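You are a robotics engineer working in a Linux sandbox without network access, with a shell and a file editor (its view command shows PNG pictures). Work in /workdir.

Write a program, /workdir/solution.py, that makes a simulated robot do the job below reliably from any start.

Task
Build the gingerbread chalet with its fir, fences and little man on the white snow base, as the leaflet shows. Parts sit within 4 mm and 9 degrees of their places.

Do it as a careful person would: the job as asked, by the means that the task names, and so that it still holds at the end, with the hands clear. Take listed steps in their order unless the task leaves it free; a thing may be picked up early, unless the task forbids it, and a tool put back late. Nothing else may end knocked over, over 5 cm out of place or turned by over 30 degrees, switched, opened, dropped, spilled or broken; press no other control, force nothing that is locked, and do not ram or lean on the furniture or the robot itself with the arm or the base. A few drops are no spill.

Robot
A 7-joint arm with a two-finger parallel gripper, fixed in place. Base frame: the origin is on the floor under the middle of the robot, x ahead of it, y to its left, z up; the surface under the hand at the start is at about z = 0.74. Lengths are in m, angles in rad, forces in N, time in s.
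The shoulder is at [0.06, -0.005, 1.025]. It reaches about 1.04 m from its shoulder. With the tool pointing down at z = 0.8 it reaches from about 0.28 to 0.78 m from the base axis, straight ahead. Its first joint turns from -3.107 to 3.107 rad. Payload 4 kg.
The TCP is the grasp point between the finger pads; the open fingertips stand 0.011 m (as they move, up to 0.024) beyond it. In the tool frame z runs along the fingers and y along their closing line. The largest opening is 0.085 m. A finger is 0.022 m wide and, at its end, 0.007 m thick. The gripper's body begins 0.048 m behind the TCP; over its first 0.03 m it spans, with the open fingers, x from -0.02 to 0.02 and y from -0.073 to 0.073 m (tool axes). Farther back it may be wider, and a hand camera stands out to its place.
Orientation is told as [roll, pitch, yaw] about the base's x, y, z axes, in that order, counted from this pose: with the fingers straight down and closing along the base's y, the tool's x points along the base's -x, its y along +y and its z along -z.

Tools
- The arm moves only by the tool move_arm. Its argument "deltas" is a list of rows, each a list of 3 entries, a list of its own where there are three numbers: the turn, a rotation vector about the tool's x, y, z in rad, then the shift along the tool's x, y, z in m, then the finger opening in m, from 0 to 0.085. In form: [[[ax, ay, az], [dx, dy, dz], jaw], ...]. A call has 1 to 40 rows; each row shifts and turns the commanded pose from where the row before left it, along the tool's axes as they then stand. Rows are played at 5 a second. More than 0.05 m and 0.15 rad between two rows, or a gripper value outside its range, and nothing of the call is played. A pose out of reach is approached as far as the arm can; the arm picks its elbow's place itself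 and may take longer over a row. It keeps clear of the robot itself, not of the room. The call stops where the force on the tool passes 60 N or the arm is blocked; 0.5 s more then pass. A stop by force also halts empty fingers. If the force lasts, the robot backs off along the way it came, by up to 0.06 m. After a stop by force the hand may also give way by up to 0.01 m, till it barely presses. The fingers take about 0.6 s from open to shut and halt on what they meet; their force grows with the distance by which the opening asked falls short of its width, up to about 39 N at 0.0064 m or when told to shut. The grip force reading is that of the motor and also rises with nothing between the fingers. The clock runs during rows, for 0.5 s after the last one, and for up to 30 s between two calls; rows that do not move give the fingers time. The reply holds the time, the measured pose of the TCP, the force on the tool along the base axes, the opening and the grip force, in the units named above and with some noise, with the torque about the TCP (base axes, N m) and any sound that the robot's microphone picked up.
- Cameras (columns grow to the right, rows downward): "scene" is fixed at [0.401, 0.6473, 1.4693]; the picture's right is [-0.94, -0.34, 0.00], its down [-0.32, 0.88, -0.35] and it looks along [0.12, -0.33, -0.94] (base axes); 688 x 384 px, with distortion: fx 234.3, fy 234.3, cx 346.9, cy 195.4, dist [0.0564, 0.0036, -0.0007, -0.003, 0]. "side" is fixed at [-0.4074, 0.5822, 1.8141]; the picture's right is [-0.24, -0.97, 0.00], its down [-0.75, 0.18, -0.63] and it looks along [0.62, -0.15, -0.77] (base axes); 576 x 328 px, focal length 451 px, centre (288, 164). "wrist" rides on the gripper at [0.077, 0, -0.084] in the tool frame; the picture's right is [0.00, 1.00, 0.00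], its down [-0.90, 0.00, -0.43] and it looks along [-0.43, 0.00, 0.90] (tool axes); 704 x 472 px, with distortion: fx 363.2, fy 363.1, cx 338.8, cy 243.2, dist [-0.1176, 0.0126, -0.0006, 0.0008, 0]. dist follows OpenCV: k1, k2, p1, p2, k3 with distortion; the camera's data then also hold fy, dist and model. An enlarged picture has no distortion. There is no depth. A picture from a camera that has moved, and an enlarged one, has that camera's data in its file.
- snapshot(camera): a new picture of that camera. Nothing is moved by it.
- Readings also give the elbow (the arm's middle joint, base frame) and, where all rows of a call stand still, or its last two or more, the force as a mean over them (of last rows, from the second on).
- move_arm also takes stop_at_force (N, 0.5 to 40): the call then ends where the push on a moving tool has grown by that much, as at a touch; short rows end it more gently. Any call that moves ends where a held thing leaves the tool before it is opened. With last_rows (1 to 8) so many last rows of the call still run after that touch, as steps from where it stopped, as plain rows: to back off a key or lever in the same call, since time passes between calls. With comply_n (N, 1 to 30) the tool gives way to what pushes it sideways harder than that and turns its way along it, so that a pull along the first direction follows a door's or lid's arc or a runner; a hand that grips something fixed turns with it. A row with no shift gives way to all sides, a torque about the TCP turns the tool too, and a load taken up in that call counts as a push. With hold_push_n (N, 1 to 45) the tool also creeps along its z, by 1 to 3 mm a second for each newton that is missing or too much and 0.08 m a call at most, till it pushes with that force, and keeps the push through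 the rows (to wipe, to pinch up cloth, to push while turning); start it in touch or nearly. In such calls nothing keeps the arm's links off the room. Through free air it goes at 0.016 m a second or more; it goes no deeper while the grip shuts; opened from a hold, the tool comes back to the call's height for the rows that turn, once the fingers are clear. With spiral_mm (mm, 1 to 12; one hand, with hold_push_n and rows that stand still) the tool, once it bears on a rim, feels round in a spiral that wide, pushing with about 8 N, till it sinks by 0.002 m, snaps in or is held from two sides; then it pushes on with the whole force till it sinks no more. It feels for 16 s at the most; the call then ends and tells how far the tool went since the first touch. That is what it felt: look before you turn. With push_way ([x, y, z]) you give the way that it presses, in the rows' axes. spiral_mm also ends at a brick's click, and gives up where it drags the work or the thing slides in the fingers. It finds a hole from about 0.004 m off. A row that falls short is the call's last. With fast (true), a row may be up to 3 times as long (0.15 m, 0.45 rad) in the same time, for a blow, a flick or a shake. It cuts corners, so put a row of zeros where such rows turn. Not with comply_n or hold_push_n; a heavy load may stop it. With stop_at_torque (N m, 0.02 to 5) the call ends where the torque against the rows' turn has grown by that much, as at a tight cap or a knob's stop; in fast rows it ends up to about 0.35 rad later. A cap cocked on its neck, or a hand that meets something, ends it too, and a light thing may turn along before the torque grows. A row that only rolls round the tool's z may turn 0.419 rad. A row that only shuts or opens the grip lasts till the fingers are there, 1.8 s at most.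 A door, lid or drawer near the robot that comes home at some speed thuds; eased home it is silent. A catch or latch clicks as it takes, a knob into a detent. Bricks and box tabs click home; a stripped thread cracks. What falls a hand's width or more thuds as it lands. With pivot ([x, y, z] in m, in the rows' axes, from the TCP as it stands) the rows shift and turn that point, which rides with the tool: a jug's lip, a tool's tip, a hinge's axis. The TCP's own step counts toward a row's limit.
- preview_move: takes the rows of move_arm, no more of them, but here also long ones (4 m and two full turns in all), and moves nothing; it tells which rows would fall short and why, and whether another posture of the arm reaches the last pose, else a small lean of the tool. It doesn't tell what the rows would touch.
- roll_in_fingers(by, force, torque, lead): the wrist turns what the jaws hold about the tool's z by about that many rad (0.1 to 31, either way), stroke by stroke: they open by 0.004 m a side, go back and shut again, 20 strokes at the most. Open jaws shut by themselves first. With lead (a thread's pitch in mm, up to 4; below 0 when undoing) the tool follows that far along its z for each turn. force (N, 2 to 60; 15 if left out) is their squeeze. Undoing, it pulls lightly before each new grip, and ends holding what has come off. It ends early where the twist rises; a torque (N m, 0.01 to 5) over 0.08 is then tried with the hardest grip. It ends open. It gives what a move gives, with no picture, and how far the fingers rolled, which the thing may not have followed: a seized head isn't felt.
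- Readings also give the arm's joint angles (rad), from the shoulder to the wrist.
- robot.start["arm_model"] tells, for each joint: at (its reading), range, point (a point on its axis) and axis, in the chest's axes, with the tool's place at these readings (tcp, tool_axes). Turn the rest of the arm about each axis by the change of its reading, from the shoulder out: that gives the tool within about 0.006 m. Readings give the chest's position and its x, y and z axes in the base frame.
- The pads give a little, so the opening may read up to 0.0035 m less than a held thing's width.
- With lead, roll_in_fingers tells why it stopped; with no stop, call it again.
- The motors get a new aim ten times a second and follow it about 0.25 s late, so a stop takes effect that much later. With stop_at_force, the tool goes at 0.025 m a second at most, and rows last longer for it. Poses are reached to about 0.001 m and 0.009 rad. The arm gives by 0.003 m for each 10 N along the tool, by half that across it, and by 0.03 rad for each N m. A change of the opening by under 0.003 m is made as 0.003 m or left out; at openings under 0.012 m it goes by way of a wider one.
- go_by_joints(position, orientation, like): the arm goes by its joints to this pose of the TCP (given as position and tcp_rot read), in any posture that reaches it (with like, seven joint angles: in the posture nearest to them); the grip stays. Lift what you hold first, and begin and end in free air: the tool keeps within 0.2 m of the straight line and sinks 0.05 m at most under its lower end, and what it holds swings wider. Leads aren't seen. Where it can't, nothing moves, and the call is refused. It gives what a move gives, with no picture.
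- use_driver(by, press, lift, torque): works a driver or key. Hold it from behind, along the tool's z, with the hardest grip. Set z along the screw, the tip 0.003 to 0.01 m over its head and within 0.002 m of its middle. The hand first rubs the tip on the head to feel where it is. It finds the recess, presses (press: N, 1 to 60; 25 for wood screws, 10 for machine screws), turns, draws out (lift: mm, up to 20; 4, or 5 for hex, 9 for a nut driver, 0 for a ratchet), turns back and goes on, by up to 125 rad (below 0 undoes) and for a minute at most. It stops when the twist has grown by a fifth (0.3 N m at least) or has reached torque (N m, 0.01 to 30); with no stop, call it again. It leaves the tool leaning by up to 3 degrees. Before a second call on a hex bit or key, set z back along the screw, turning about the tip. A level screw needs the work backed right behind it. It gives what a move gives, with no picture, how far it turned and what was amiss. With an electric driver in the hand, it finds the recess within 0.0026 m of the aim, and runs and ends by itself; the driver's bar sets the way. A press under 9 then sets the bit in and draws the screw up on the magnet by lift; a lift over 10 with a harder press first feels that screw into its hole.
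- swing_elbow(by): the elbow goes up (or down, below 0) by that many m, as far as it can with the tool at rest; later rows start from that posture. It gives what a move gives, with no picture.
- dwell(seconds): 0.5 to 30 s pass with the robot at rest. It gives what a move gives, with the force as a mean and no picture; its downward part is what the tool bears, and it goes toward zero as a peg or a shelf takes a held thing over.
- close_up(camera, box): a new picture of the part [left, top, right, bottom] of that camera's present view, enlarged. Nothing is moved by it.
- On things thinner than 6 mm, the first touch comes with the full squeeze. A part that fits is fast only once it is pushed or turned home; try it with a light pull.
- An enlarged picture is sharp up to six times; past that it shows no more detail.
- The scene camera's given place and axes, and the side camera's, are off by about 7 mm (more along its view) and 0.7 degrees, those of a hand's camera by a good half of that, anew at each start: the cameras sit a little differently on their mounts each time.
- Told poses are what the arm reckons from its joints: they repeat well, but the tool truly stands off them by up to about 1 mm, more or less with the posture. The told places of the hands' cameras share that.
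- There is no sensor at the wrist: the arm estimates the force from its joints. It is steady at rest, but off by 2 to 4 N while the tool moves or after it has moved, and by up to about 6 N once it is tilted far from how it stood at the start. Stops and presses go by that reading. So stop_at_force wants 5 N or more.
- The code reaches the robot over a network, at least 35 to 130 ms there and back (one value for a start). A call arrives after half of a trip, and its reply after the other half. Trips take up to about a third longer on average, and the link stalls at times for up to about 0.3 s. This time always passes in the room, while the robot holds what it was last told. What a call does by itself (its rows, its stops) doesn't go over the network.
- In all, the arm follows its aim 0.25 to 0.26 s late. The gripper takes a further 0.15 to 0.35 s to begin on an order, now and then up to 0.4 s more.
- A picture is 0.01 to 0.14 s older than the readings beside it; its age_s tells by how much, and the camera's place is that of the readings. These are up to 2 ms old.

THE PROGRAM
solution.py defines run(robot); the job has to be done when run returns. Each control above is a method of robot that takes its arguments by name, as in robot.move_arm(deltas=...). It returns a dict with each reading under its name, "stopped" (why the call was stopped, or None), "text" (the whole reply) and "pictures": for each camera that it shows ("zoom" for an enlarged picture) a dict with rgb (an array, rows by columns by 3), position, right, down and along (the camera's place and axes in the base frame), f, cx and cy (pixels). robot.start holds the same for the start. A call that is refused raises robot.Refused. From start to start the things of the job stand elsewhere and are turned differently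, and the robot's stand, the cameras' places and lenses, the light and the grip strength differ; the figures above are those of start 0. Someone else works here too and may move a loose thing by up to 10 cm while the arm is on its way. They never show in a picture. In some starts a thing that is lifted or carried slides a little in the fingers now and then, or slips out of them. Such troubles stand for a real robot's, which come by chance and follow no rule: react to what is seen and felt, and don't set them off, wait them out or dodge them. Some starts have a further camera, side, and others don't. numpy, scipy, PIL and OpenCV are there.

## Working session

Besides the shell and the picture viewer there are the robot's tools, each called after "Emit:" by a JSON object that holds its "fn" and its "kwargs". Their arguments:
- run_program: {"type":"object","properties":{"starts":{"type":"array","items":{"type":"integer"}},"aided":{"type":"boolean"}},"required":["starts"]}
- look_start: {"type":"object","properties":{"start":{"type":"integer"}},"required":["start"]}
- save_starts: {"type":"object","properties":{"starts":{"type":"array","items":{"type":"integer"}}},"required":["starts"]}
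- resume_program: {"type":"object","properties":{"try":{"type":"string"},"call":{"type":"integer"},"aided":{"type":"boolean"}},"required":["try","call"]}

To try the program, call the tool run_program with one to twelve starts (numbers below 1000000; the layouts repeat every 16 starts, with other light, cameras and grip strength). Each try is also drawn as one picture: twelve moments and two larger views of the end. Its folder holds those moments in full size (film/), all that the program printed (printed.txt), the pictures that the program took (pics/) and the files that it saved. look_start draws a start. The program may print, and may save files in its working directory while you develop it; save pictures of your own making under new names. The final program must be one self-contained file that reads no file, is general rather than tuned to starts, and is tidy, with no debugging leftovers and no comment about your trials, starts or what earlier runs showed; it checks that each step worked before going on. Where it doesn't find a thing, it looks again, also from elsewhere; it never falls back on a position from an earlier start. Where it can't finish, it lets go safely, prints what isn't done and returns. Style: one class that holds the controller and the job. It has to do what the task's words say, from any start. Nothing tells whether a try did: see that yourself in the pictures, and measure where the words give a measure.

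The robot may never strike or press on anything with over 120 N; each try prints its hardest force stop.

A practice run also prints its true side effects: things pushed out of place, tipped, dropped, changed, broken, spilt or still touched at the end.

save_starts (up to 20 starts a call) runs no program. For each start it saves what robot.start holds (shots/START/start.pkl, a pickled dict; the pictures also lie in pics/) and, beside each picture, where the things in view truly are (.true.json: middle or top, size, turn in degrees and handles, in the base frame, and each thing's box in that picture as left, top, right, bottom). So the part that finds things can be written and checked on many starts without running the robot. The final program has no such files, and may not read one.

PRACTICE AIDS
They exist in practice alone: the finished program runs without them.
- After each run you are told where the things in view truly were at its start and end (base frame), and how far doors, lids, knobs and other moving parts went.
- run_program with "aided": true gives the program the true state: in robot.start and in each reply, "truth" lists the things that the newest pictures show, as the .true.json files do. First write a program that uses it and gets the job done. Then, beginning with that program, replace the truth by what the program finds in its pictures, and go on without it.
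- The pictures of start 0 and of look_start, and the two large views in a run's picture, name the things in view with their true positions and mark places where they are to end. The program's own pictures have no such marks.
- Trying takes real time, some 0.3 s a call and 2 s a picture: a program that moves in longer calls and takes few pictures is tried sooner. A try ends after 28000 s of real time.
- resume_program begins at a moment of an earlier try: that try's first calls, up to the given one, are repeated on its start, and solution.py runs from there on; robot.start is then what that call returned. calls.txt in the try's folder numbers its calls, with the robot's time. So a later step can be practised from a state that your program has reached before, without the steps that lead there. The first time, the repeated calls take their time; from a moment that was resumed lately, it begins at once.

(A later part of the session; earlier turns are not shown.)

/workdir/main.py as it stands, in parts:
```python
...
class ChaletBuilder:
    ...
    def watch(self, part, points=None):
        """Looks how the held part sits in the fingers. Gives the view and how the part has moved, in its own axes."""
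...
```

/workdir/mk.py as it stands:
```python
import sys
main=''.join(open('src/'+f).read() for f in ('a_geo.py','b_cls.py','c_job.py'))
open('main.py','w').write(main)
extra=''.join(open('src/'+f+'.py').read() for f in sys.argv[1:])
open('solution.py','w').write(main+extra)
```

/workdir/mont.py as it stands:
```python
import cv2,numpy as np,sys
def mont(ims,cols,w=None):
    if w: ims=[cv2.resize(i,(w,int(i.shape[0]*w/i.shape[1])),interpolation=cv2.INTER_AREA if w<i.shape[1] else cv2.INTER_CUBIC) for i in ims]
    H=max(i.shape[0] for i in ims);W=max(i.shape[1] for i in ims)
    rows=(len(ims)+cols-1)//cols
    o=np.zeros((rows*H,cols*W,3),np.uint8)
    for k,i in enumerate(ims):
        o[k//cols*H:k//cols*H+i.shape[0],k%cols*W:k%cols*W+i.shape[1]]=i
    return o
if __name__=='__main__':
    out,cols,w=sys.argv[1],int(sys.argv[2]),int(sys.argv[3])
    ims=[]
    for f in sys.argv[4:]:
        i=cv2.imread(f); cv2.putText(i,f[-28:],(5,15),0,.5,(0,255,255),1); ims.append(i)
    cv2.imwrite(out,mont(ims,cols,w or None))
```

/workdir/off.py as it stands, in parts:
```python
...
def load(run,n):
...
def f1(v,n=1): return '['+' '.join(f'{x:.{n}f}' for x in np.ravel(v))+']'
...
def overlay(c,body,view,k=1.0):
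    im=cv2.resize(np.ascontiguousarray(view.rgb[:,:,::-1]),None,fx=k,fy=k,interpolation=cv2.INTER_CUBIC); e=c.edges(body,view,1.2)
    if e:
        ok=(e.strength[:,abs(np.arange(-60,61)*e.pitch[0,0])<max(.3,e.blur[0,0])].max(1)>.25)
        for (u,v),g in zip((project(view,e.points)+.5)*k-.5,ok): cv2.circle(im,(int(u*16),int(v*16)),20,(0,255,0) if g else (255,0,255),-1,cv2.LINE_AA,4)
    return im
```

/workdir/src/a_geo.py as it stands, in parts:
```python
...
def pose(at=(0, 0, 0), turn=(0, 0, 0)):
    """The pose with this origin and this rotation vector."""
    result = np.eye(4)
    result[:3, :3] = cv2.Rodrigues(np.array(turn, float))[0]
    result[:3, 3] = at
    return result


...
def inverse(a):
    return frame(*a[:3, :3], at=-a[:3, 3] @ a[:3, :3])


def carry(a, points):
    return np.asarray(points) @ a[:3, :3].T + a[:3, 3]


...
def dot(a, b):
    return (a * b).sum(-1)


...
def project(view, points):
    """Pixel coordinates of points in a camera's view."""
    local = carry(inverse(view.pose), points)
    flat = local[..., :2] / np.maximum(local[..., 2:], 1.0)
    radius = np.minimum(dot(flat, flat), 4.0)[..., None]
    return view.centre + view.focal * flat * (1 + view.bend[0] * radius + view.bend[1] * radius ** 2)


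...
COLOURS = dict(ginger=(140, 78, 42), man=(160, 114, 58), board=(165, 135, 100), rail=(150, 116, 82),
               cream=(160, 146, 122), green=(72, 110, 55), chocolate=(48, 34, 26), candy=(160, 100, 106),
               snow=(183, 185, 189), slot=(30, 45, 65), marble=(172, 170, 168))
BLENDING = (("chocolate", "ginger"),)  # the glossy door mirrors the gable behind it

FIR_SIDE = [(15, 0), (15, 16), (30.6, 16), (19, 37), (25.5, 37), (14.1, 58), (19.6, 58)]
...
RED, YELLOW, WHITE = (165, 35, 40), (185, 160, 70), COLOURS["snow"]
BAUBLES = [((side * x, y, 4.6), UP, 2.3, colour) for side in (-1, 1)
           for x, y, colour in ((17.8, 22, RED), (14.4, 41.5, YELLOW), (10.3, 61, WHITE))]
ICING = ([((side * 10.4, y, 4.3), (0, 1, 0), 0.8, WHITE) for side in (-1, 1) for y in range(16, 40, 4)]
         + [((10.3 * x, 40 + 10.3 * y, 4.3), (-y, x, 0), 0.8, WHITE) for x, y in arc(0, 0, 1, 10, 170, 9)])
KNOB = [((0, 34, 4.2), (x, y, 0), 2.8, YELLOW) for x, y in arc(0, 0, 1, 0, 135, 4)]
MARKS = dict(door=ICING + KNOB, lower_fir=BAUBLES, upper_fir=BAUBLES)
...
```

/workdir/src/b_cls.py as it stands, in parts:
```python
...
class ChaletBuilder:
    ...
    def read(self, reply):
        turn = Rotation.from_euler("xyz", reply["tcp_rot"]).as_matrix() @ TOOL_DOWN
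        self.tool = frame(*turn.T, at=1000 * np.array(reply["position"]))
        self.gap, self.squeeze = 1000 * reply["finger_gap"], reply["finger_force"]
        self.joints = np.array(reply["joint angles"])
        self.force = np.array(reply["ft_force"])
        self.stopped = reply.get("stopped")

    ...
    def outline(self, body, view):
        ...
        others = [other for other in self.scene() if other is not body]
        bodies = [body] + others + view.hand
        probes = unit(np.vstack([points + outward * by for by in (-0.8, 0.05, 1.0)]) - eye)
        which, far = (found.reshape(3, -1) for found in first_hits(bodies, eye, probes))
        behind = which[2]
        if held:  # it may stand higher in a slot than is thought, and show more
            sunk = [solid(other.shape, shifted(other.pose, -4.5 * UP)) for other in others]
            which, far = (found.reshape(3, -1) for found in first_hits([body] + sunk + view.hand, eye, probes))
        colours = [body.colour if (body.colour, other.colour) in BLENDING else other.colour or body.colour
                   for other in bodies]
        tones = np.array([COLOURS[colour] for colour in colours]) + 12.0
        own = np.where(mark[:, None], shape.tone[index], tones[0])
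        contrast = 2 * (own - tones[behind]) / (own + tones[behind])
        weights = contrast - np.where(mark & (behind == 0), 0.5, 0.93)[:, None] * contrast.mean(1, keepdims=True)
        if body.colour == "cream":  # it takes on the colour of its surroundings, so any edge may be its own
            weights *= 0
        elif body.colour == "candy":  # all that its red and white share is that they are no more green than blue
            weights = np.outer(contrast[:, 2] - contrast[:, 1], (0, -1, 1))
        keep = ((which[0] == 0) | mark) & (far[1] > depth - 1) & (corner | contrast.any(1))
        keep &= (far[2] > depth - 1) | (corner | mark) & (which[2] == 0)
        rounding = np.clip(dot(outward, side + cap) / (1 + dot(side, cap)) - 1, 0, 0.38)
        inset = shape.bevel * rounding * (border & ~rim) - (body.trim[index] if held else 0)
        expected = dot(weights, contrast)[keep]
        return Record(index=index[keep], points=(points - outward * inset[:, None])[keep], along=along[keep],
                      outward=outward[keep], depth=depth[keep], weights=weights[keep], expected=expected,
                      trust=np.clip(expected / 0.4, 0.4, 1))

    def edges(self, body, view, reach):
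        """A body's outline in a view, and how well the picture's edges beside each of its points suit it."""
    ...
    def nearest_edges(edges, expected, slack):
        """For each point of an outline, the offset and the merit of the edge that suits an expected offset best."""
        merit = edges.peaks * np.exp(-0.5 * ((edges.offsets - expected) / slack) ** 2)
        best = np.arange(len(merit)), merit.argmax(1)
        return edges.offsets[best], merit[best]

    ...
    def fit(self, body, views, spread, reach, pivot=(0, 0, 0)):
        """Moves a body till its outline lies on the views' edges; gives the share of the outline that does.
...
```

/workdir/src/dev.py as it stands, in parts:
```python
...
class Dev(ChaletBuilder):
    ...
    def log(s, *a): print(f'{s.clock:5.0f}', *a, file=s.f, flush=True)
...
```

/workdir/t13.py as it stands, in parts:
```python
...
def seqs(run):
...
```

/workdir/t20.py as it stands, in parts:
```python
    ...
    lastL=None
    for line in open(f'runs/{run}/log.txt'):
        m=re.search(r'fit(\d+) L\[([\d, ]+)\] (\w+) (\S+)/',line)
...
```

View /workdir/v/a.jpg

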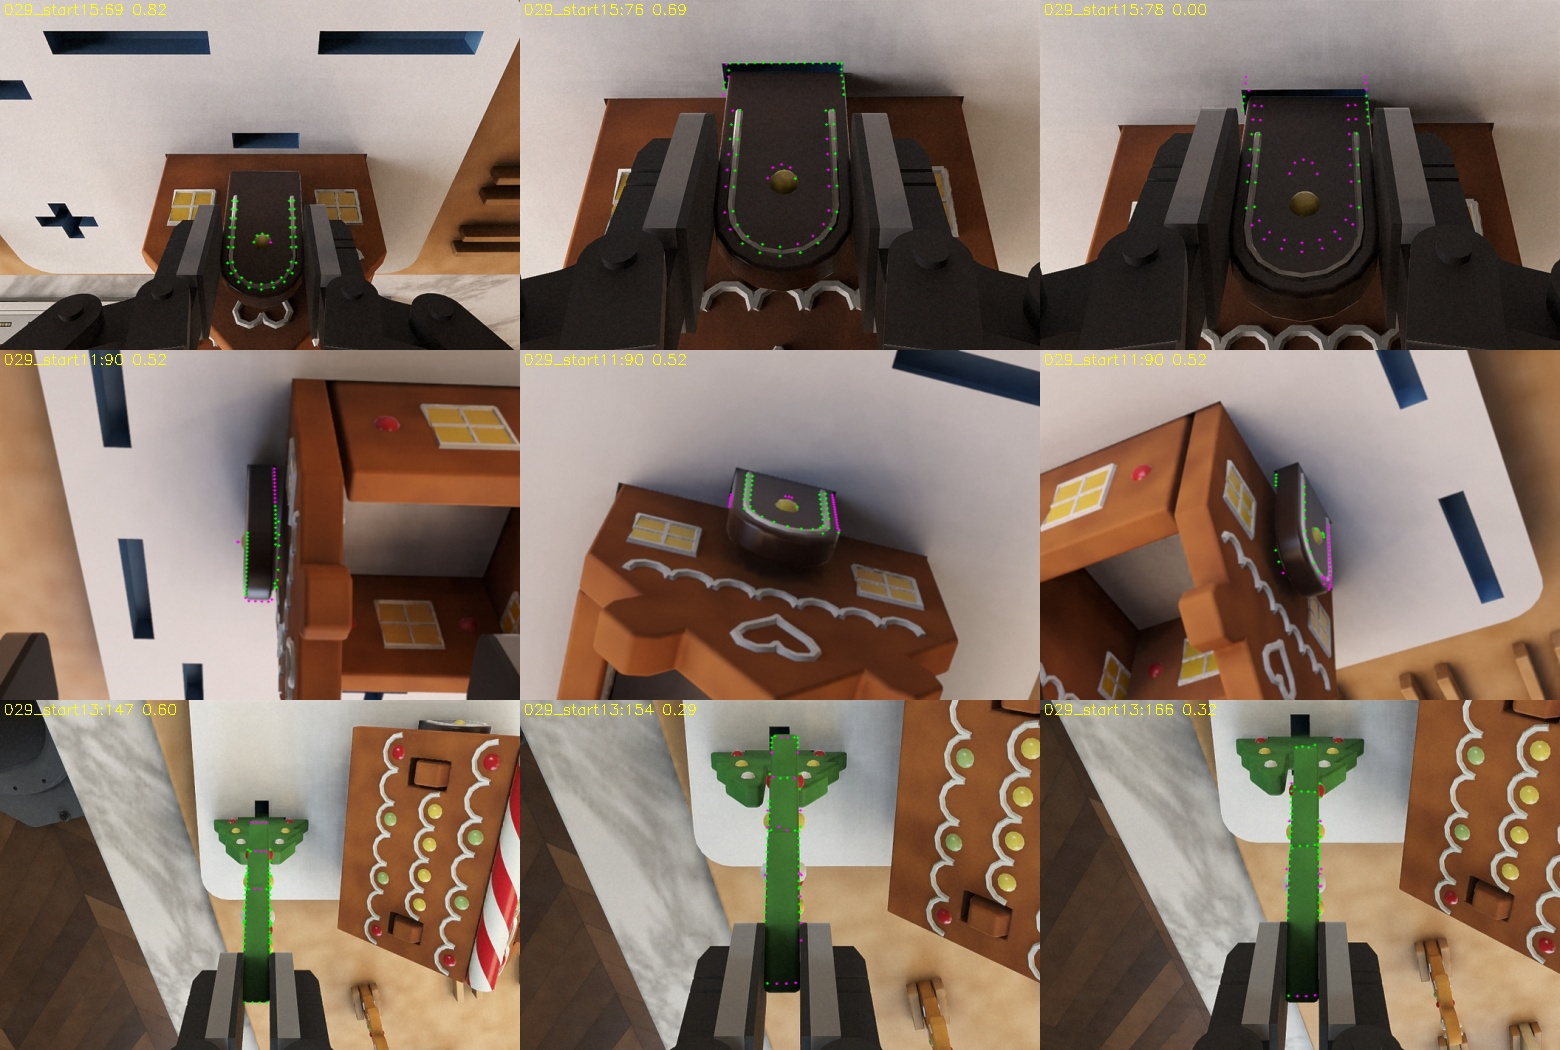

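```bash
cd /workdir; export OMP_NUM_THREADS=1; cat > t21.py <<'E'
# residuals of marks against a fit of the outline alone / with marks
from off import *
import re,sys,collections
kind=sys.argv[1]; res=collections.defaultdict(list)
for run in sys.argv[2:]:
    seen=0
    for line in open(f'runs/{run}/log.txt'):
        m=re.search(r'fit(\d+) L\[(\d+)\] (\w+)(\*?) (\S+)/',line)
        if not m or m[3]!=kind: continue
        seen+=1
        if seen!=(1 if kind=='door' else 6): continue
        c,b,views,d=load(run,int(m[1])); v=views[0]
        if kind=='door': c.fit(b,views,d['spread'],d['reach'],d['pivot'])
        if c.held: b.trim*=0
        e=c.edges(b,v,2.0); off,mer=c.nearest_edges(e,0.0,1.0)
        for i,o,w,out,st in zip(e.index,off,mer,e.outward@b.pose[:3,:3],e.strength.max(1)):
            p=b.shape.points[i]
            if b.shape.radius[i]>0 or (b.shape.along[i,2]>.5 and c.held):
                eye=carry(inverse(b.pose),v.pose[:3,3]); s=np.sign(eye[0]) if kind!='door' else 1
                key=(round(p[0]*s,1),round(p[1],1),float(b.shape.radius[i]),int(np.sign(out[0]*s)) if kind!='door' else tuple(np.round(out[:2]).astype(int).tolist()))
                res[key].append(o if w>.15 else np.nan)
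for k in sorted(res):
    a=np.array(res[k]); print([float(x) if not isinstance(x,tuple) else x for x in k],len(a),f'{np.isfinite(a).mean():.2f} {np.nanmedian(a):.2f} {np.nanstd(a):.2f}') if np.isfinite(a).any() else print(k,len(a),'none')
E
R=$(ls runs | grep -E '^02[89]' | tr '\n' ' '); python3 t21.py upper_fir $R > a1.txt & python3 t21.py lower_fir $R > a2.txt; wait; cat a1.txt; echo; cat a2.txt; python3 t21.py door $R | awk 'NR>24'
```

```text
[-17.8, 22.0, 2.3, -1.0] 5 0.80 0.59 0.49
[-17.8, 22.0, 2.3, 1.0] 5 0.60 -0.85 0.65
[-14.4, 41.5, 2.3, -1.0] 3 0.67 -0.38 0.45
[-14.4, 41.5, 2.3, 1.0] 5 0.60 -1.00 0.16
[-10.3, 61.0, 2.3, -1.0] 1 1.00 1.28 0.00
[-10.3, 61.0, 2.3, 1.0] 1 1.00 0.96 0.00
[0.0, 94.0, 0.0, -1.0] 48 1.00 0.01 0.08
[10.3, 61.0, 2.3, -1.0] 9 0.89 0.56 0.25
[10.3, 61.0, 2.3, 1.0] 3 0.67 0.08 0.32
[14.4, 41.5, 2.3, -1.0] 17 0.94 0.46 0.14
[14.4, 41.5, 2.3, 1.0] 24 1.00 -0.74 0.35
[17.8, 22.0, 2.3, -1.0] 15 0.60 0.44 0.32
[17.8, 22.0, 2.3, 1.0] 22 0.91 -0.70 0.14
[19.6, 58.0, 0.0, 1.0] 48 0.75 0.06 0.36
[25.5, 37.0, 0.0, 1.0] 48 0.90 0.14 0.27
[30.6, 16.0, 0.0, 1.0] 48 0.90 -0.04 0.38

[-10.2, 76.0, 0.0, -1.0] 48 0.96 0.11 0.21
[-4.4, 76.0, 0.0, -1.0] 48 1.00 0.07 0.49
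[4.4, 76.0, 0.0, -1.0] 48 1.00 -0.55 0.45
[10.2, 76.0, 0.0, -1.0] 48 1.00 0.19 0.35
[10.3, 61.0, 2.3, 1.0] 23 1.00 -0.72 0.32
[14.4, 41.5, 2.3, -1.0] 19 1.00 0.31 0.41
[14.4, 41.5, 2.3, 1.0] 23 0.96 -0.42 0.45
[17.8, 22.0, 2.3, -1.0] 12 0.58 0.03 0.31
[17.8, 22.0, 2.3, 1.0] 23 0.96 -0.61 0.12
[19.6, 58.0, 0.0, 1.0] 48 0.98 0.11 0.38
[25.5, 37.0, 0.0, 1.0] 48 0.96 0.08 0.33
[30.6, 16.0, 0.0, 1.0] 48 1.00 0.15 0.15
[0.0, 34.0, 2.8, (-1, 0)] 11 1.00 0.16 0.04
[0.0, 34.0, 2.8, (0, -1)] 11 1.00 -0.41 0.04
[0.0, 34.0, 2.8, (0, 0)] 6 1.00 -1.05 0.21
[0.0, 34.0, 2.8, (1, -1)] 11 1.00 -0.33 0.04
[0.0, 34.0, 2.8, (1, 0)] 11 1.00 0.11 0.03
[0.0, 50.3, 0.8, (0, -1)] 11 1.00 -0.09 0.03
[0.0, 50.3, 0.8, (0, 0)] 2 1.00 -0.35 0.15
[0.0, 50.3, 0.8, (0, 1)] 11 1.00 0.02 0.01
[3.5, 49.7, 0.8, (0, -1)] 11 1.00 -0.08 0.03
[3.5, 49.7, 0.8, (0, 0)] 2 1.00 -0.35 0.13
[3.5, 49.7, 0.8, (0, 1)] 11 1.00 0.02 0.01
[6.6, 47.9, 0.8, (-1, -1)] 11 1.00 -0.06 0.03
[6.6, 47.9, 0.8, (0, 0)] 2 1.00 -0.35 0.13
[6.6, 47.9, 0.8, (1, 1)] 11 1.00 0.01 0.02
[8.9, 45.2, 0.8, (-1, 0)] 11 1.00 -0.02 0.04
[8.9, 45.2, 0.8, (0, 0)] 2 1.00 -0.34 0.17
[8.9, 45.2, 0.8, (1, 0)] 11 1.00 0.01 0.02
[10.1, 41.8, 0.8, (-1, 0)] 11 1.00 0.05 0.10
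[10.1, 41.8, 0.8, (1, 0)] 11 1.00 0.01 0.04
[10.4, 16.0, 0.8, (-1, 0)] 11 1.00 0.04 0.14
[10.4, 16.0, 0.8, (1, 0)] 11 1.00 0.08 0.04
[10.4, 20.0, 0.8, (-1, 0)] 11 1.00 -0.00 0.17
[10.4, 20.0, 0.8, (1, 0)] 11 1.00 0.06 0.04
[10.4, 24.0, 0.8, (-1, 0)] 11 1.00 -0.02 0.16
[10.4, 24.0, 0.8, (1, 0)] 11 1.00 0.06 0.03
[10.4, 28.0, 0.8, (-1, 0)] 11 1.00 0.02 0.14
[10.4, 28.0, 0.8, (1, 0)] 11 1.00 0.07 0.03
[10.4, 32.0, 0.8, (-1, 0)] 11 1.00 0.04 0.14
[10.4, 32.0, 0.8, (1, 0)] 11 1.00 0.07 0.04
[10.4, 36.0, 0.8, (-1, 0)] 11 1.00 0.03 0.13
[10.4, 36.0, 0.8, (1, 0)] 11 1.00 0.09 0.04
```

```bash
cd /workdir; export OMP_NUM_THREADS=1; python3 - <<'E'
p='src/a_geo.py'; s=open(p).read()
s=s.replace("UP, 2.3, colour)","UP, 2.2, colour)").replace("((17.8, 22, RED), (14.4, 41.5, YELLOW), (10.3, 61, WHITE))","((17.7, 23, RED), (14.3, 42.5, YELLOW), (10.2, 62, WHITE))")
s=s.replace("((0, 34, 4.2), (x, y, 0), 2.8, YELLOW)","((0, 34.3, 4.2), (x, y, 0), 2.75, YELLOW)")
s=s.replace('''BLENDING = (("chocolate", "ginger"),)  # the glossy door mirrors the gable behind it\n''','')
open(p,'w').write(s)
p='src/b_cls.py'; s=open(p).read()
old=s[s.index("        colours = [body.colour if (body"):s.index("        rounding = np.clip")]
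new='''        colours = np.array([other.colour or body.colour for other in bodies])
        tones = np.array([COLOURS[colour] for colour in colours]) + 12.0
        own = np.where(mark[:, None], shape.tone[index], tones[0])
        contrast = 2 * (own - tones[behind]) / (own + tones[behind])
        weights = contrast - np.where(mark & (behind == 0), 0.5, 0.93)[:, None] * contrast.mean(1, keepdims=True)
        keep = ((which[0] == 0) | mark) & (far[1] > depth - 1) & (corner | contrast.any(1))
        keep &= (far[2] > depth - 1) | (corner | mark) & (which[2] == 0)
        if body.colour == "cream":  # it takes on the colour of its surroundings, so any edge may be its own
            weights *= 0
        elif body.colour == "candy":  # all that its red and white share is that they are no more green than blue
            weights = np.outer(contrast[:, 2] - contrast[:, 1], (0, -1, 1))
        elif body.colour == "chocolate":  # its dark outline is lost over a slot and against the gable
            keep &= mark | (colours[behind] != "ginger") & (not held)
'''
s=s.replace(old,new)
open(p,'w').write(s)
E
python3 mk.py dev; K="door upper_fir lower_fir" python3 t13.py $(ls runs | grep -E '^02[89]' | tr '\n' ' ') | cut -c1-260 | sort -k2,2 -s
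```

```text
4 door 71:0.3/-5/1.0 75:0.0/-5/1.0 78:0.1/3/1.0 81:0.0/3/1.0
5 door 67:0.1/-4/1.0 71:0.0/-3/1.0 74:0.4/-3/1.0 77:0.0/-4/1.0
6 door 72:0.5/-2/0.9 76:0.0/-1/0.9 79:0.3/-12/0.9/t3 82:0.3/-18/0.9/t4
7 door 85:0.4/-2/1.0/E2.4 89:0.0/-2/1.0/E2.2 92:1.1/2/1.0/E2.1 95:0.3/1/1.0
8 door 69:0.0/0/0.0 72:0.0/0/0.0 75:0.0/0/0.0/t2 78:0.0/0/0.0
9 door 75:0.6/1/0.8 79:0.0/1/0.9 82:1.1/2/1.0 85:0.3/-8/0.9/t2
0 door 71:0.1/-3/0.9 75:0.0/-2/1.0 78:0.3/0/1.0 80:0.2/7/1.0
1 door 75:0.1/-1/0.9 79:0.0/-2/0.9 82:1.8!/-11/1.0 84:0.7/-1/1.0
2 door 75:0.1/-4/1.0 79:0.0/-3/1.0 82:0.7/-6/1.0 84:0.9/2/1.0
3 door 67:0.2/-3/0.9 71:0.0/-3/1.0 74:0.7/-2/1.0 76:0.3/9/1.0
4 door 67:0.1/-4/0.6 71:0.1/-6/1.0 74:0.4/-5/1.0 76:0.4/1/1.0
5 door 68:0.3/0/0.8 72:0.0/3/1.0 75:1.3/11/0.8 77:7.8!/104/1.0
4 lower_fir 131:0.7/8/0.6 135:0.1/9/0.8 138:0.2/11/0.8 140:0.1/13/0.9
5 lower_fir 141:0.7/5/0.9 144:0.1/5/0.9 147:0.2/5/0.9 149:0.1/5/0.9
6 lower_fir 137:0.3/3/0.7 140:0.1/1/0.9 143:0.3/9/0.9 145:0.3/17/0.9
7 lower_fir 146:0.5/9/0.8 149:0.2/5/1.0 152:0.3/9/0.9 154:0.2/7/1.0
8 lower_fir 129:0.4/8/0.8 132:0.1/7/0.9 135:0.6/18/0.9 137:0.4/25/0.9
9 lower_fir 145:0.1/3/0.6 149:0.2/1/1.0 152:0.2/-2/0.9 154:0.2/-1/1.0
0 lower_fir 141:0.6/10/0.9 144:0.2/8/0.9 147:0.4/15/1.0 149:0.2/20/0.9
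1 lower_fir 142:0.2/2/0.8 145:0.2/1/0.9 148:0.5/9/0.9 150:0.1/10/0.9
2 lower_fir 139:2.5!/33/0.7 143:0.1/31/0.9 146:0.2/28/0.9 148:0.1/28/0.8
3 lower_fir 134:0.4/9/0.8 137:0.1/7/0.8 140:0.8/24/0.8 142:0.8/39/0.7
4 lower_fir 158:2.0!/25/0.6 162:0.0/24/0.7 165:0.4/31/0.9 167:0.2/32/0.8
5 lower_fir 147:0.6/9/0.8 150:0.1/8/1.0 153:0.4/15/0.9 155:0.3/22/1.0
4 upper_fir 144:0.4/6/0.8 147:0.3/10/0.9 150:0.1/9/0.9 152:0.4/16/1.0/E1.9 154:0.7/22/0.8/E1.8 156:0.2/24/0.6/E1.8
5 upper_fir 153:0.4/3/0.5 156:0.3/0/0.8 159:0.1/-0/0.7 161:0.2/1/0.9 163:0.1/-2/0.8 165:0.1/-1/0.7
6 upper_fir 149:0.5/12/0.4 153:0.0/12/0.7 156:0.2/12/0.7/t14 159:0.0/12/0.8/t14 162:0.1/10/0.7/t14 165:0.0/10/0.7/t14 168:0.1/11/0.8/t14 171:0.1/11/0.8 174:0.0/12/0.5 178:0.1/10/0.7/t14 181:0.1/10/0.8/t14 184:0.1/9/0.8/t14 187:0.1/10/0.8/t14 190:0.1/8/0.8/t14 
6 upper_fir 204:0.4/-0/0.6/E1.7 207:0.0/-0/0.6 210:0.1/-3/0.6/t14 213:0.1/-4/0.8/t14 216:0.1/-5/0.8/t14 219:0.1/-4/0.7/t14 223:0.1/-3/0.8/t14 226:0.2/-3/0.8 229:0.1/-2/0.7 232:0.1/-3/0.8/t14 235:0.0/-3/0.7/E1.9/t14 238:0.1/-4/0.7/t14 241:0.0/-4/0.8/t14 244:0.0
6 upper_fir 257:0.1/-0/0.8 260:0.0/-0/0.9 263:0.1/-1/0.7/t14 266:0.0/-0/0.8/E1.8/t14 269:0.0/-1/0.7/t14 272:0.0/-1/0.8/E1.8/t14 275:0.0/-1/0.8/t14 278:0.2/-1/0.8 281:0.1/-1/0.6 285:0.1/-2/0.7/t14 288:0.1/-2/0.8/t14 291:0.1/-3/0.8/E1.8/t14 294:0.1/-3/0.7/t14 29
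6 upper_fir 312:0.2/5/0.6 315:0.0/6/0.6 319:0.2/4/0.7/t14 322:0.1/4/0.8/t14 325:0.0/4/0.8/t14 328:0.1/4/0.7/t14 331:0.0/4/0.8/t14 334:0.1/4/0.8 337:0.1/3/0.7 341:0.1/2/0.8/t14 344:0.1/2/0.8/t14 347:0.0/1/0.8/t14 350:0.1/2/0.7/t14 353:0.0/2/0.8/t14 356:0.1/1/0.
6 upper_fir 366:0.3/4/0.7 369:0.1/3/0.7 372:0.1/3/0.7/t14 375:0.0/2/0.7/t14 378:0.1/1/0.7/t14 381:0.1/2/0.8/t14 384:0.0/1/0.8/t14 387:0.0/2/0.8 390:0.1/3/0.6 394:0.2/-0/0.7/t14 397:0.0/-0/0.8/t14 400:0.1/0/0.8/t14 403:0.1/0/0.8/t14 406:0.1/0/0.8/t14 409:0.1/-2
6 upper_fir 421:0.4/6/0.7 424:0.1/5/0.6 427:0.2/5/0.8/t14 430:0.0/4/0.7/t14 433:0.0/4/0.7/t14 436:0.1/5/0.7/t14 439:0.0/5/0.8/t14 442:0.1/5/0.9 445:0.1/4/0.6 449:0.2/6/0.7/t14 452:0.1/5/0.8/t14 455:0.0/4/0.8/t14 458:0.1/5/0.8/t14 461:0.0/4/0.8/t14 464:0.1/3/0.
6 upper_fir 476:0.5/7/0.5 480:0.1/8/0.7 483:0.1/6/0.8/t14 486:0.1/6/0.8/t14 489:0.1/5/0.8/t14 493:0.1/5/0.7/t14 496:0.0/4/0.8/t14 499:0.2/5/0.8 502:0.1/6/0.5 506:0.2/2/0.6/t14 509:0.0/3/0.8/t14 512:0.0/3/0.8/t14 515:0.1/2/0.7/t14 518:0.1/4/0.8/t14 521:0.1/1/0.
6 upper_fir 531:0.4/3/0.8 534:0.1/2/0.6 538:0.2/2/0.8/t14 541:0.0/1/0.8/t14 544:0.0/1/0.8/t14 547:0.0/1/0.8/t14 550:0.1/0/0.7/t14 553:0.0/2/0.8 556:0.1/2/0.7 559:0.2/-0/0.8/t14 562:0.1/1/0.8/E1.7/t14 565:0.0/1/0.8/t14 568:0.1/-0/0.8/t14 571:0.0/-0/0.8/t14 574:
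7 upper_fir 158:0.5/10/0.8 161:0.2/11/0.9 164:0.2/11/0.9 166:0.2/13/1.0 168:0.2/17/0.9 171:0.0/18/0.9 175:0.3/24/0.9 178:0.0/24/0.9
8 upper_fir 141:0.7/8/0.8 144:0.2/10/0.9 147:0.1/11/0.9 149:0.5/19/0.9/E1.9 151:0.1/22/0.9/E1.8 154:0.0/22/1.0 157:1.1/43/1.0/E2.8 160:2.2!/54/1.0/E2.8
9 upper_fir 158:0.2/-2/0.9 161:0.0/-3/0.9 164:0.0/-2/0.9 166:0.3/-9/0.8 168:0.3/-16/0.9 170:0.2/-22/0.9/E2.1
0 upper_fir 153:0.4/8/0.5 157:0.3/11/0.7 160:0.2/10/0.7 162:0.2/12/0.8 164:0.1/16/0.9 166:0.0/15/0.8
1 upper_fir 154:0.3/6/0.7 157:0.3/10/1.0 160:0.0/10/1.0 162:5.7!/26/0.8 165:0.1/25/0.9 168:0.2/27/0.9 170:0.3/34/0.8 172:0.4/40/0.9
2 upper_fir 152:2.2!/27/0.7 156:0.0/27/0.7 159:0.1/27/0.7 161:0.5/35/0.8 163:0.7/47/0.9 165:0.3/51/0.7
3 upper_fir 146:0.5/9/0.5 150:0.0/8/0.7 153:4.1!/73/0.7 155:1.0/90/0.7 159:3.1!/116/0.6 162:0.1/116/0.6 165:1.0/115/0.5 167:0.5/124/0.1 170:0.3/117/0.1 172:0.3/113/0.1 175:0.2/110/0.1 178:1.1/125/0.1 181:0.3/125/0.1 183:0.9/111/0.1 185:0.0/111/0.0 187:0.2/108/
4 upper_fir 171:1.3/35/0.5 175:0.2/36/0.5 178:1.2/24/0.7 180:1.2/34/0.6 183:0.1/33/0.7 186:0.4/41/0.7 188:0.2/46/0.7 190:0.1/47/0.8
5 upper_fir 159:0.4/7/0.7 162:0.2/7/0.9 165:0.0/8/1.0 167:0.4/17/1.0 169:0.4/25/0.9 171:0.4/32/0.9
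```

```bash
cd /workdir; export OMP_NUM_THREADS=1; cat > t22.py <<'E'
# t22.py run:firstfit:count ... sequential replay with overlays
from t13 import *
ims=[]
for a in sys.argv[1:]:
    run,n0,cnt=a.split(':'); keep=None
    s=[s for _,s in seqs(run) if s[0][0]==int(n0)][0][:int(cnt)]
    for n,kind,true in s:
        c,b,views,d=load(run,n); v=views[0]; c.tool=v.tool; c.look=lambda p=None: v
        if keep is None: b.support=0.8; b.trim=b.trim*0
        else: b.grip,b.support,b.trim=keep
        t=b.trim.copy(); _,mo=c.watch(b); keep=(b.grip,b.support,b.trim); b.trim=t
        im=overlay(c,b,v,1.5); p=project(v,carry(b.pose,b.shape.corners))*1.5; lo=np.maximum(p.min(0)-40,0).astype(int); hi=(p.max(0)+40).astype(int)
        im=im[lo[1]:hi[1],lo[0]:hi[0]]; k=min(520/im.shape[0],400/im.shape[1]); im=cv2.resize(im,None,fx=k,fy=k,interpolation=cv2.INTER_AREA); im=np.pad(im,((0,540-len(im)),(0,3),(0,0)))
        cv2.putText(im,f'{run[-2:]}:{n} {b.support:.1f}',(1,535),0,.4,(0,255,255),1); ims.append(im)
rows=[[]]
for im in ims:
    if sum(i.shape[1] for i in rows[-1])+im.shape[1]>1600: rows.append([])
    rows[-1].append(im)
rows=[np.hstack(r) for r in rows]; w=max(r.shape[1] for r in rows)
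cv2.imwrite('v/a.jpg',np.vstack([np.pad(r,((0,0),(0,w-r.shape[1]),(0,0))) for r in rows]))
E
python3 t22.py 029_start13:146:7 029_start14:171:5 028_start8:69:2; grep "PICK.*door" runs/02[89]*/log.txt | cut -c5-100
```

```text
/028_start4/log.txt:  304 PICK c220 door [0 51 13] [0.00 -0.94 -0.34] [0.00 -0.34 0.94] cost 0.7
/028_start5/log.txt:  304 PICK c225 door [0 54 14] [0.00 -0.94 -0.34] [0.00 -0.34 0.94] cost 0.7
/028_start6/log.txt:  338 PICK c247 door [0 51 13] [0.00 -0.94 -0.34] [0.00 -0.34 0.94] cost 0.7
/028_start7/log.txt:  847 PICK c604 door [0 51 13] [0.00 -0.94 -0.34] [0.00 -0.34 0.94] cost 0.6
/028_start8/log.txt:  506 PICK c378 door [0 51 13] [0.00 -0.94 -0.34] [0.00 0.34 -0.94] cost 3.0
/028_start9/log.txt:  369 PICK c265 door [0 54 14] [0.00 -0.94 -0.34] [0.00 -0.34 0.94] cost 0.8
/029_start10/log.txt:  400 PICK c273 door [0 54 14] [0.00 -0.94 -0.34] [0.00 -0.34 0.94] cost 0.
/029_start11/log.txt:  341 PICK c221 door [0 54 14] [0.00 -0.94 -0.34] [0.00 -0.34 0.94] cost 0.
/029_start12/log.txt:  383 PICK c246 door [0 54 14] [0.00 -0.94 -0.34] [0.00 -0.34 0.94] cost 0.
/029_start13/log.txt:  412 PICK c296 door [0 51 13] [0.00 -0.94 -0.34] [0.00 -0.34 0.94] cost 0.
/029_start14/log.txt:  340 PICK c244 door [0 54 11] [0.00 -0.94 -0.34] [0.00 -0.34 0.94] cost 0.
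/029_start15/log.txt:  338 PICK c220 door [0 51 13] [0.00 -0.94 -0.34] [0.00 -0.34 0.94] cost 0.
```

View /workdir/v/a.jpg

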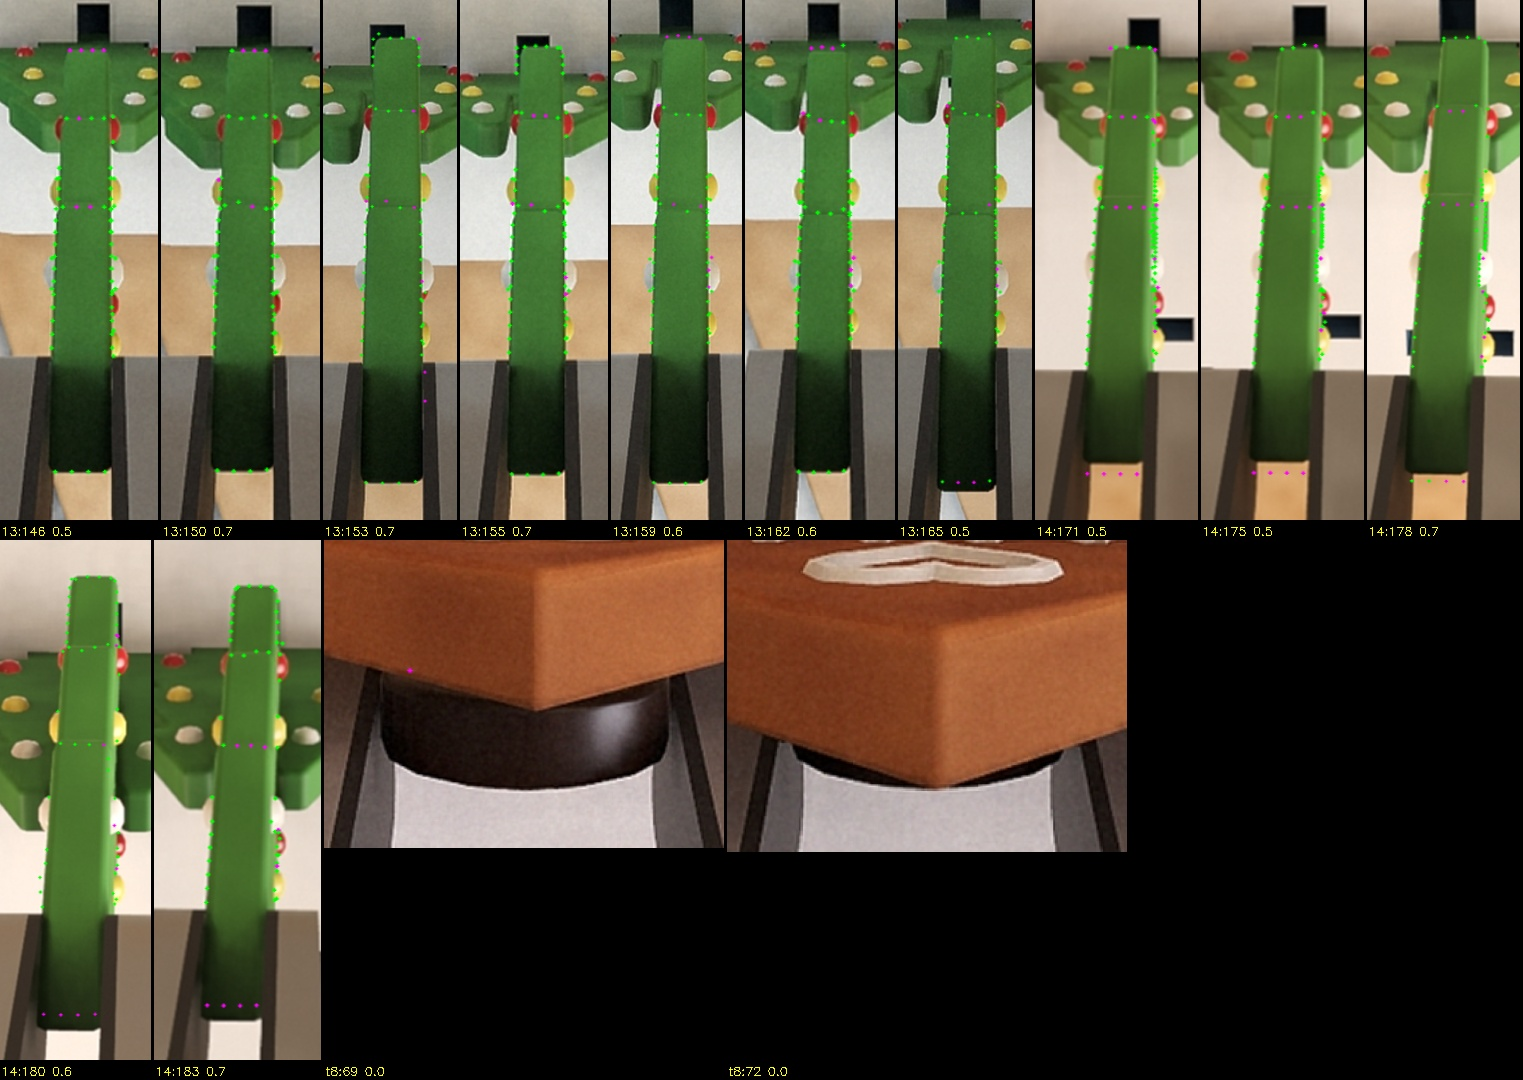

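```bash
cd /workdir; export OMP_NUM_THREADS=1; cat > t19.py <<'E'
from off import *
import sys
for a in sys.argv[1:]:
    run,n=a.split(':'); c,b,views,d=load(run,int(n)); v=views[0]; b.trim*=0
    e=c.edges(b,v,5.6); z=b.shape.along[e.index,2]**2>.5
    print(a,'spread',f1(d['spread'],3),'pivot',f1(d['pivot']),'blur',e.blur[0])
    axes=b.pose@pose(d['pivot']); outward,arms=e.outward@axes[:3,:3],carry(inverse(axes),e.points)
    spread=np.maximum(d['spread'],1e-5); way=outward*(abs(outward)>.3); telling=np.c_[way,np.cross(arms,way)]; tr=telling.T*e.trust
    say=np.clip(dot(tr.T@np.linalg.inv(tr@telling+np.diag(.3/spread**2)),telling),1e-4,.15); print(' say sum',say.sum(), 'others',say[~z].sum())
    keys=np.c_[np.round(b.shape.points[e.index,:2]),np.sign(outward[:,0])]
    for key in sorted({tuple(k) for k in keys[z]}):
        m=z&(keys==key).all(1)
        s=e.strength[m].mean(0); off=np.arange(-60,61)*e.pitch[0,0]
        pk=[i for i in range(1,120) if s[i]>s[i-1] and s[i]>=s[i+1] and s[i]>.2]
        print('  ',[int(k) for k in key],m.sum(),'out',f1(outward[m].mean(0)[:2],2),'exp',f1(e.expected[m].mean(),2),'say',f1(say[m].sum(),2),' '.join(f'{off[i]:.1f}:{s[i]:.2f}' for i in pk))
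E
python3 t19.py 029_start14:172 029_start13:166
```

```text
029_start14:172 spread [0.600 1.500 0.000 0.000 0.000 0.030] pivot [-0.2 105.9 0.0] blur [0.4]
 say sum 2.1043682628670077 others 0.0072000000000000015
   [-18, 23, -1] 1 out [-0.86 0.50] exp [1.58] say [0.15] -4.8:0.24 -2.4:0.28
   [-18, 23, 1] 1 out [0.86 -0.50] exp [0.96] say [0.15] 2.3:0.42
   [-14, 42, 1] 1 out [0.84 -0.54] exp [0.96] say [0.12] 2.5:0.29
   [0, 94, -1] 4 out [-0.77 0.64] exp [0.14] say [0.39] -2.0:1.76 6.0:0.25
   [10, 62, -1] 1 out [-0.88 0.48] exp [1.00] say [0.09] -1.4:0.42 2.7:0.60
   [10, 62, 1] 1 out [0.88 -0.48] exp [1.00] say [0.09] -4.8:0.35 2.8:0.22
   [14, 42, -1] 1 out [-0.91 0.40] exp [0.50] say [0.06] -2.4:0.25
   [14, 42, 1] 2 out [0.91 -0.40] exp [0.44] say [0.11] 2.6:0.48
   [18, 23, -1] 1 out [-0.94 0.35] exp [0.96] say [0.08] -5.3:0.40 -2.7:0.40
   [18, 23, 1] 1 out [0.94 -0.35] exp [0.96] say [0.08] -0.2:0.34 2.8:0.41
   [20, 58, 1] 4 out [0.91 -0.41] exp [0.00] say [0.14] 2.7:0.57 3.5:0.48 6.2:0.61
   [26, 37, 1] 4 out [0.94 -0.33] exp [0.00] say [0.09] 3.2:0.48
   [31, 16, 1] 4 out [0.96 -0.27] exp [0.38] say [0.57] 2.9:0.54
029_start13:166 spread [0.601 1.500 0.000 0.000 0.000 0.030] pivot [0.7 101.3 0.3] blur [0.4]
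 say sum 2.150716970157943 others 0.0036999999999999993
   [-18, 23, -1] 1 out [-0.82 0.58] exp [0.64] say [0.15] 
   [-18, 23, 1] 1 out [0.82 -0.58] exp [0.64] say [0.15] 
   [-14, 42, -1] 1 out [-0.79 0.62] exp [0.13] say [0.04] 0.7:0.65 3.9:0.21
   [-14, 42, 1] 1 out [0.79 -0.62] exp [0.13] say [0.04] -1.2:0.93 1.5:0.55
   [0, 94, -1] 4 out [-0.67 0.74] exp [0.14] say [0.53] 1.9:2.26
   [10, 62, -1] 2 out [-0.82 0.58] exp [0.13] say [0.08] 1.7:0.56 4.3:0.43
   [10, 62, 1] 2 out [0.82 -0.58] exp [0.13] say [0.08] -1.6:0.43
   [14, 42, -1] 2 out [-0.87 0.50] exp [0.44] say [0.10] 1.1:0.62
   [14, 42, 1] 2 out [0.87 -0.50] exp [0.34] say [0.08] -1.5:0.53
   [18, 23, -1] 1 out [-0.90 0.43] exp [1.30] say [0.07] 0.7:0.41
   [18, 23, 1] 2 out [0.90 -0.43] exp [1.30] say [0.14] -0.9:0.36
   [20, 58, 1] 4 out [0.86 -0.52] exp [0.00] say [0.15] -1.7:0.39 -0.3:0.43 0.6:0.58 4.5:0.58
   [26, 37, 1] 4 out [0.91 -0.43] exp [0.00] say [0.09] -1.4:0.42 0.9:0.60 3.5:0.57 5.0:0.31 5.7:0.24
   [31, 16, 1] 4 out [0.94 -0.35] exp [0.50] say [0.43] 
```

```bash
cd /workdir; python3 - <<'E'
import re,glob,numpy as np
for f in sorted(glob.glob('runs/02[89]_*/log.txt')):
    out=[]; state=0
    for l in open(f):
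        m=re.search(r'PICK c\d+ (\w+)',l)
        if m: kind=m[1]; state=1
        m=re.search(r'fit\d+ L\[\d+\] \w+ (\S+)/\d+ \[(.*?)\]',l)
        if m and state==1: pre=float(m[2].split()[0]); state=2
        m=re.search(r' watch \[(.*?)\]\[(.*?)\]',l)
        if m and state==2:
            state=0; v=np.array(m[1].split(),float)
            if kind not in('roof','candy') and len(out)<11: out.append(f'{kind[:2]} {pre:+.1f}>{v[0]:+.1f}')
    print(f[5:-8][-2:],' '.join(out))
E
grep -h "^ *[0-9]* mount" runs/02[89]_*/log.txt | cut -c1-100
```

```text
t4 ga -0.3>+2.0 ga -0.2>+1.1 wa +1.0>+0.5 wa +0.5>+1.3 do +1.8>-0.0 lo +1.9>+0.7 up +1.7>+0.6 fe +2.0>+0.1 fe +1.5>+0.1 ma -0.0>+1.1
t5 ga +1.2>+0.2 ga +1.2>-0.5 wa +1.1>+0.6 wa +0.8>+1.2 do +1.8>+0.0 lo +1.9>+0.4 up +2.2>+1.2 fe +1.8>-0.0 fe +1.9>-0.0 ma -0.0>+0.1
t6 ga +0.9>+0.2 ga +1.1>+0.1 wa +0.9>+0.2 wa +0.5>+0.7 do +1.0>+0.0 lo +1.4>+0.3 up +0.6>+1.7 up +0.2>+0.2 up -0.0>+0.1 up -0.2>+0.8 up -0.4>+0.5
t7 ga -0.0>-0.7 ga +1.9>+0.1 wa -0.2>+0.3 wa -0.3>-0.1 do +1.4>+0.0 lo +1.2>+0.9 up +1.3>+1.1 fe +1.6>+0.0 fe +1.4>+0.0 ma +1.5>-0.1
t8 ga +0.1>-0.1 ga +0.4>-0.4 wa -0.4>+1.2 wa -0.1>+0.5 do +0.5>-0.0 lo +0.7>+0.8 up +0.7>+0.7 fe +0.9>-0.1 fe +0.9>+0.0 ma +1.7>-0.6
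t9 ga +1.0>-0.2 ga +0.9>-0.1 wa +0.7>+0.3 wa +1.0>-0.0 do +1.1>-0.0 lo +1.4>+0.1 up -0.1>-0.2 fe +0.7>-0.2 fe +1.3>+0.2 ma +1.7>-0.0
10 ga +0.8>+0.0 ga +0.1>+0.7 wa +0.2>-0.3 wa +0.3>-0.4 do +1.1>-0.0 lo +0.9>+0.9 up +0.8>+1.1 fe +0.7>-0.0 fe +0.8>+0.0 ma +1.3>-0.4
11 ga +1.5>-0.3 ga +1.1>+0.5 wa +0.7>+1.1 wa +1.2>+0.5 do +1.2>+0.0 lo +1.9>+0.1 up +1.6>+0.7 fe +1.4>+0.5 fe +1.4>+0.2 ma +2.0>-0.1
12 ga +1.6>+1.5 ga +1.4>+1.2 wa +0.0>-0.5 wa +0.2>-0.6 do +2.8>-0.0 lo -0.0>+3.7 up +0.8>+3.3 fe +2.7>-0.1 fe +2.4>-0.0 ma +0.1>-0.0
13 ga -0.1>+1.1 ga -0.3>+1.3 wa +0.6>+0.6 wa +1.0>+0.2 do +1.3>-0.0 lo +1.4>+0.7 up +1.0>+1.6 fe +0.8>-0.2 fe +0.6>-0.1 ma +0.5>+0.5
14 ga +2.0>+0.3 ga +2.1>-0.4 wa +1.9>+0.9 wa +2.5>-0.0 do +2.6>+0.0 lo +1.1>+2.3 up -0.0>+3.8 fe +2.1>-0.1 fe +2.3>+0.2 ma -0.0>+0.6
15 ga +0.9>+0.4 ga +0.3>+1.5 wa +0.5>+0.9 wa +1.3>+0.0 do +1.4>-0.0 lo +1.3>+0.9 up +1.4>+0.9 fe +1.5>+0.1 fe +1.6>+0.0 ma +2.0>+0.0
   57 mount [3.13 -1.63 9.36][4 -3 -6] base [444.2 341.2 778.7] balance [1.00 1.02 1.02]
   58 mount [1.41 2.38 4.12][-6 -2 5] base [501.2 54.0 778.8] balance [0.89 0.89 0.92]
   54 mount [-0.75 -4.99 6.52][2 1 12] base [407.0 448.9 778.8] balance [0.87 0.88 0.89]
   57 mount [-0.88 -1.43 2.60][10 1 -2] base [498.5 -216.2 778.5] balance [0.91 0.95 0.98]
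   55 mount [-1.26 -0.49 0.09][-2 6 -6] base [442.7 343.3 778.4] balance [0.84 0.89 0.91]
   57 mount [-4.24 -1.31 2.12][2 3 -2] base [592.5 357.8 778.6] balance [0.77 0.79 0.83]
   60 mount [4.22 -1.15 -6.11][-9 -8 2] base [412.1 465.0 777.1] balance [0.87 0.91 0.94]
   58 mount [-0.81 0.73 0.36][-0 0 -10] base [470.8 305.4 778.9] balance [0.79 0.84 0.88]
   56 mount [0.78 -0.43 11.25][2 2 7] base [534.4 270.0 777.9] balance [0.90 0.94 0.99]
   55 mount [2.13 -3.55 -1.96][5 2 -1] base [496.8 328.5 778.5] balance [0.77 0.77 0.80]
   53 mount [7.36 -2.09 0.37][8 -4 -7] base [495.2 -138.6 778.7] balance [0.81 0.87 0.94]
   57 mount [4.75 2.14 -7.12][9 4 3] base [442.4 484.2 778.4] balance [0.89 0.94 0.97]
```

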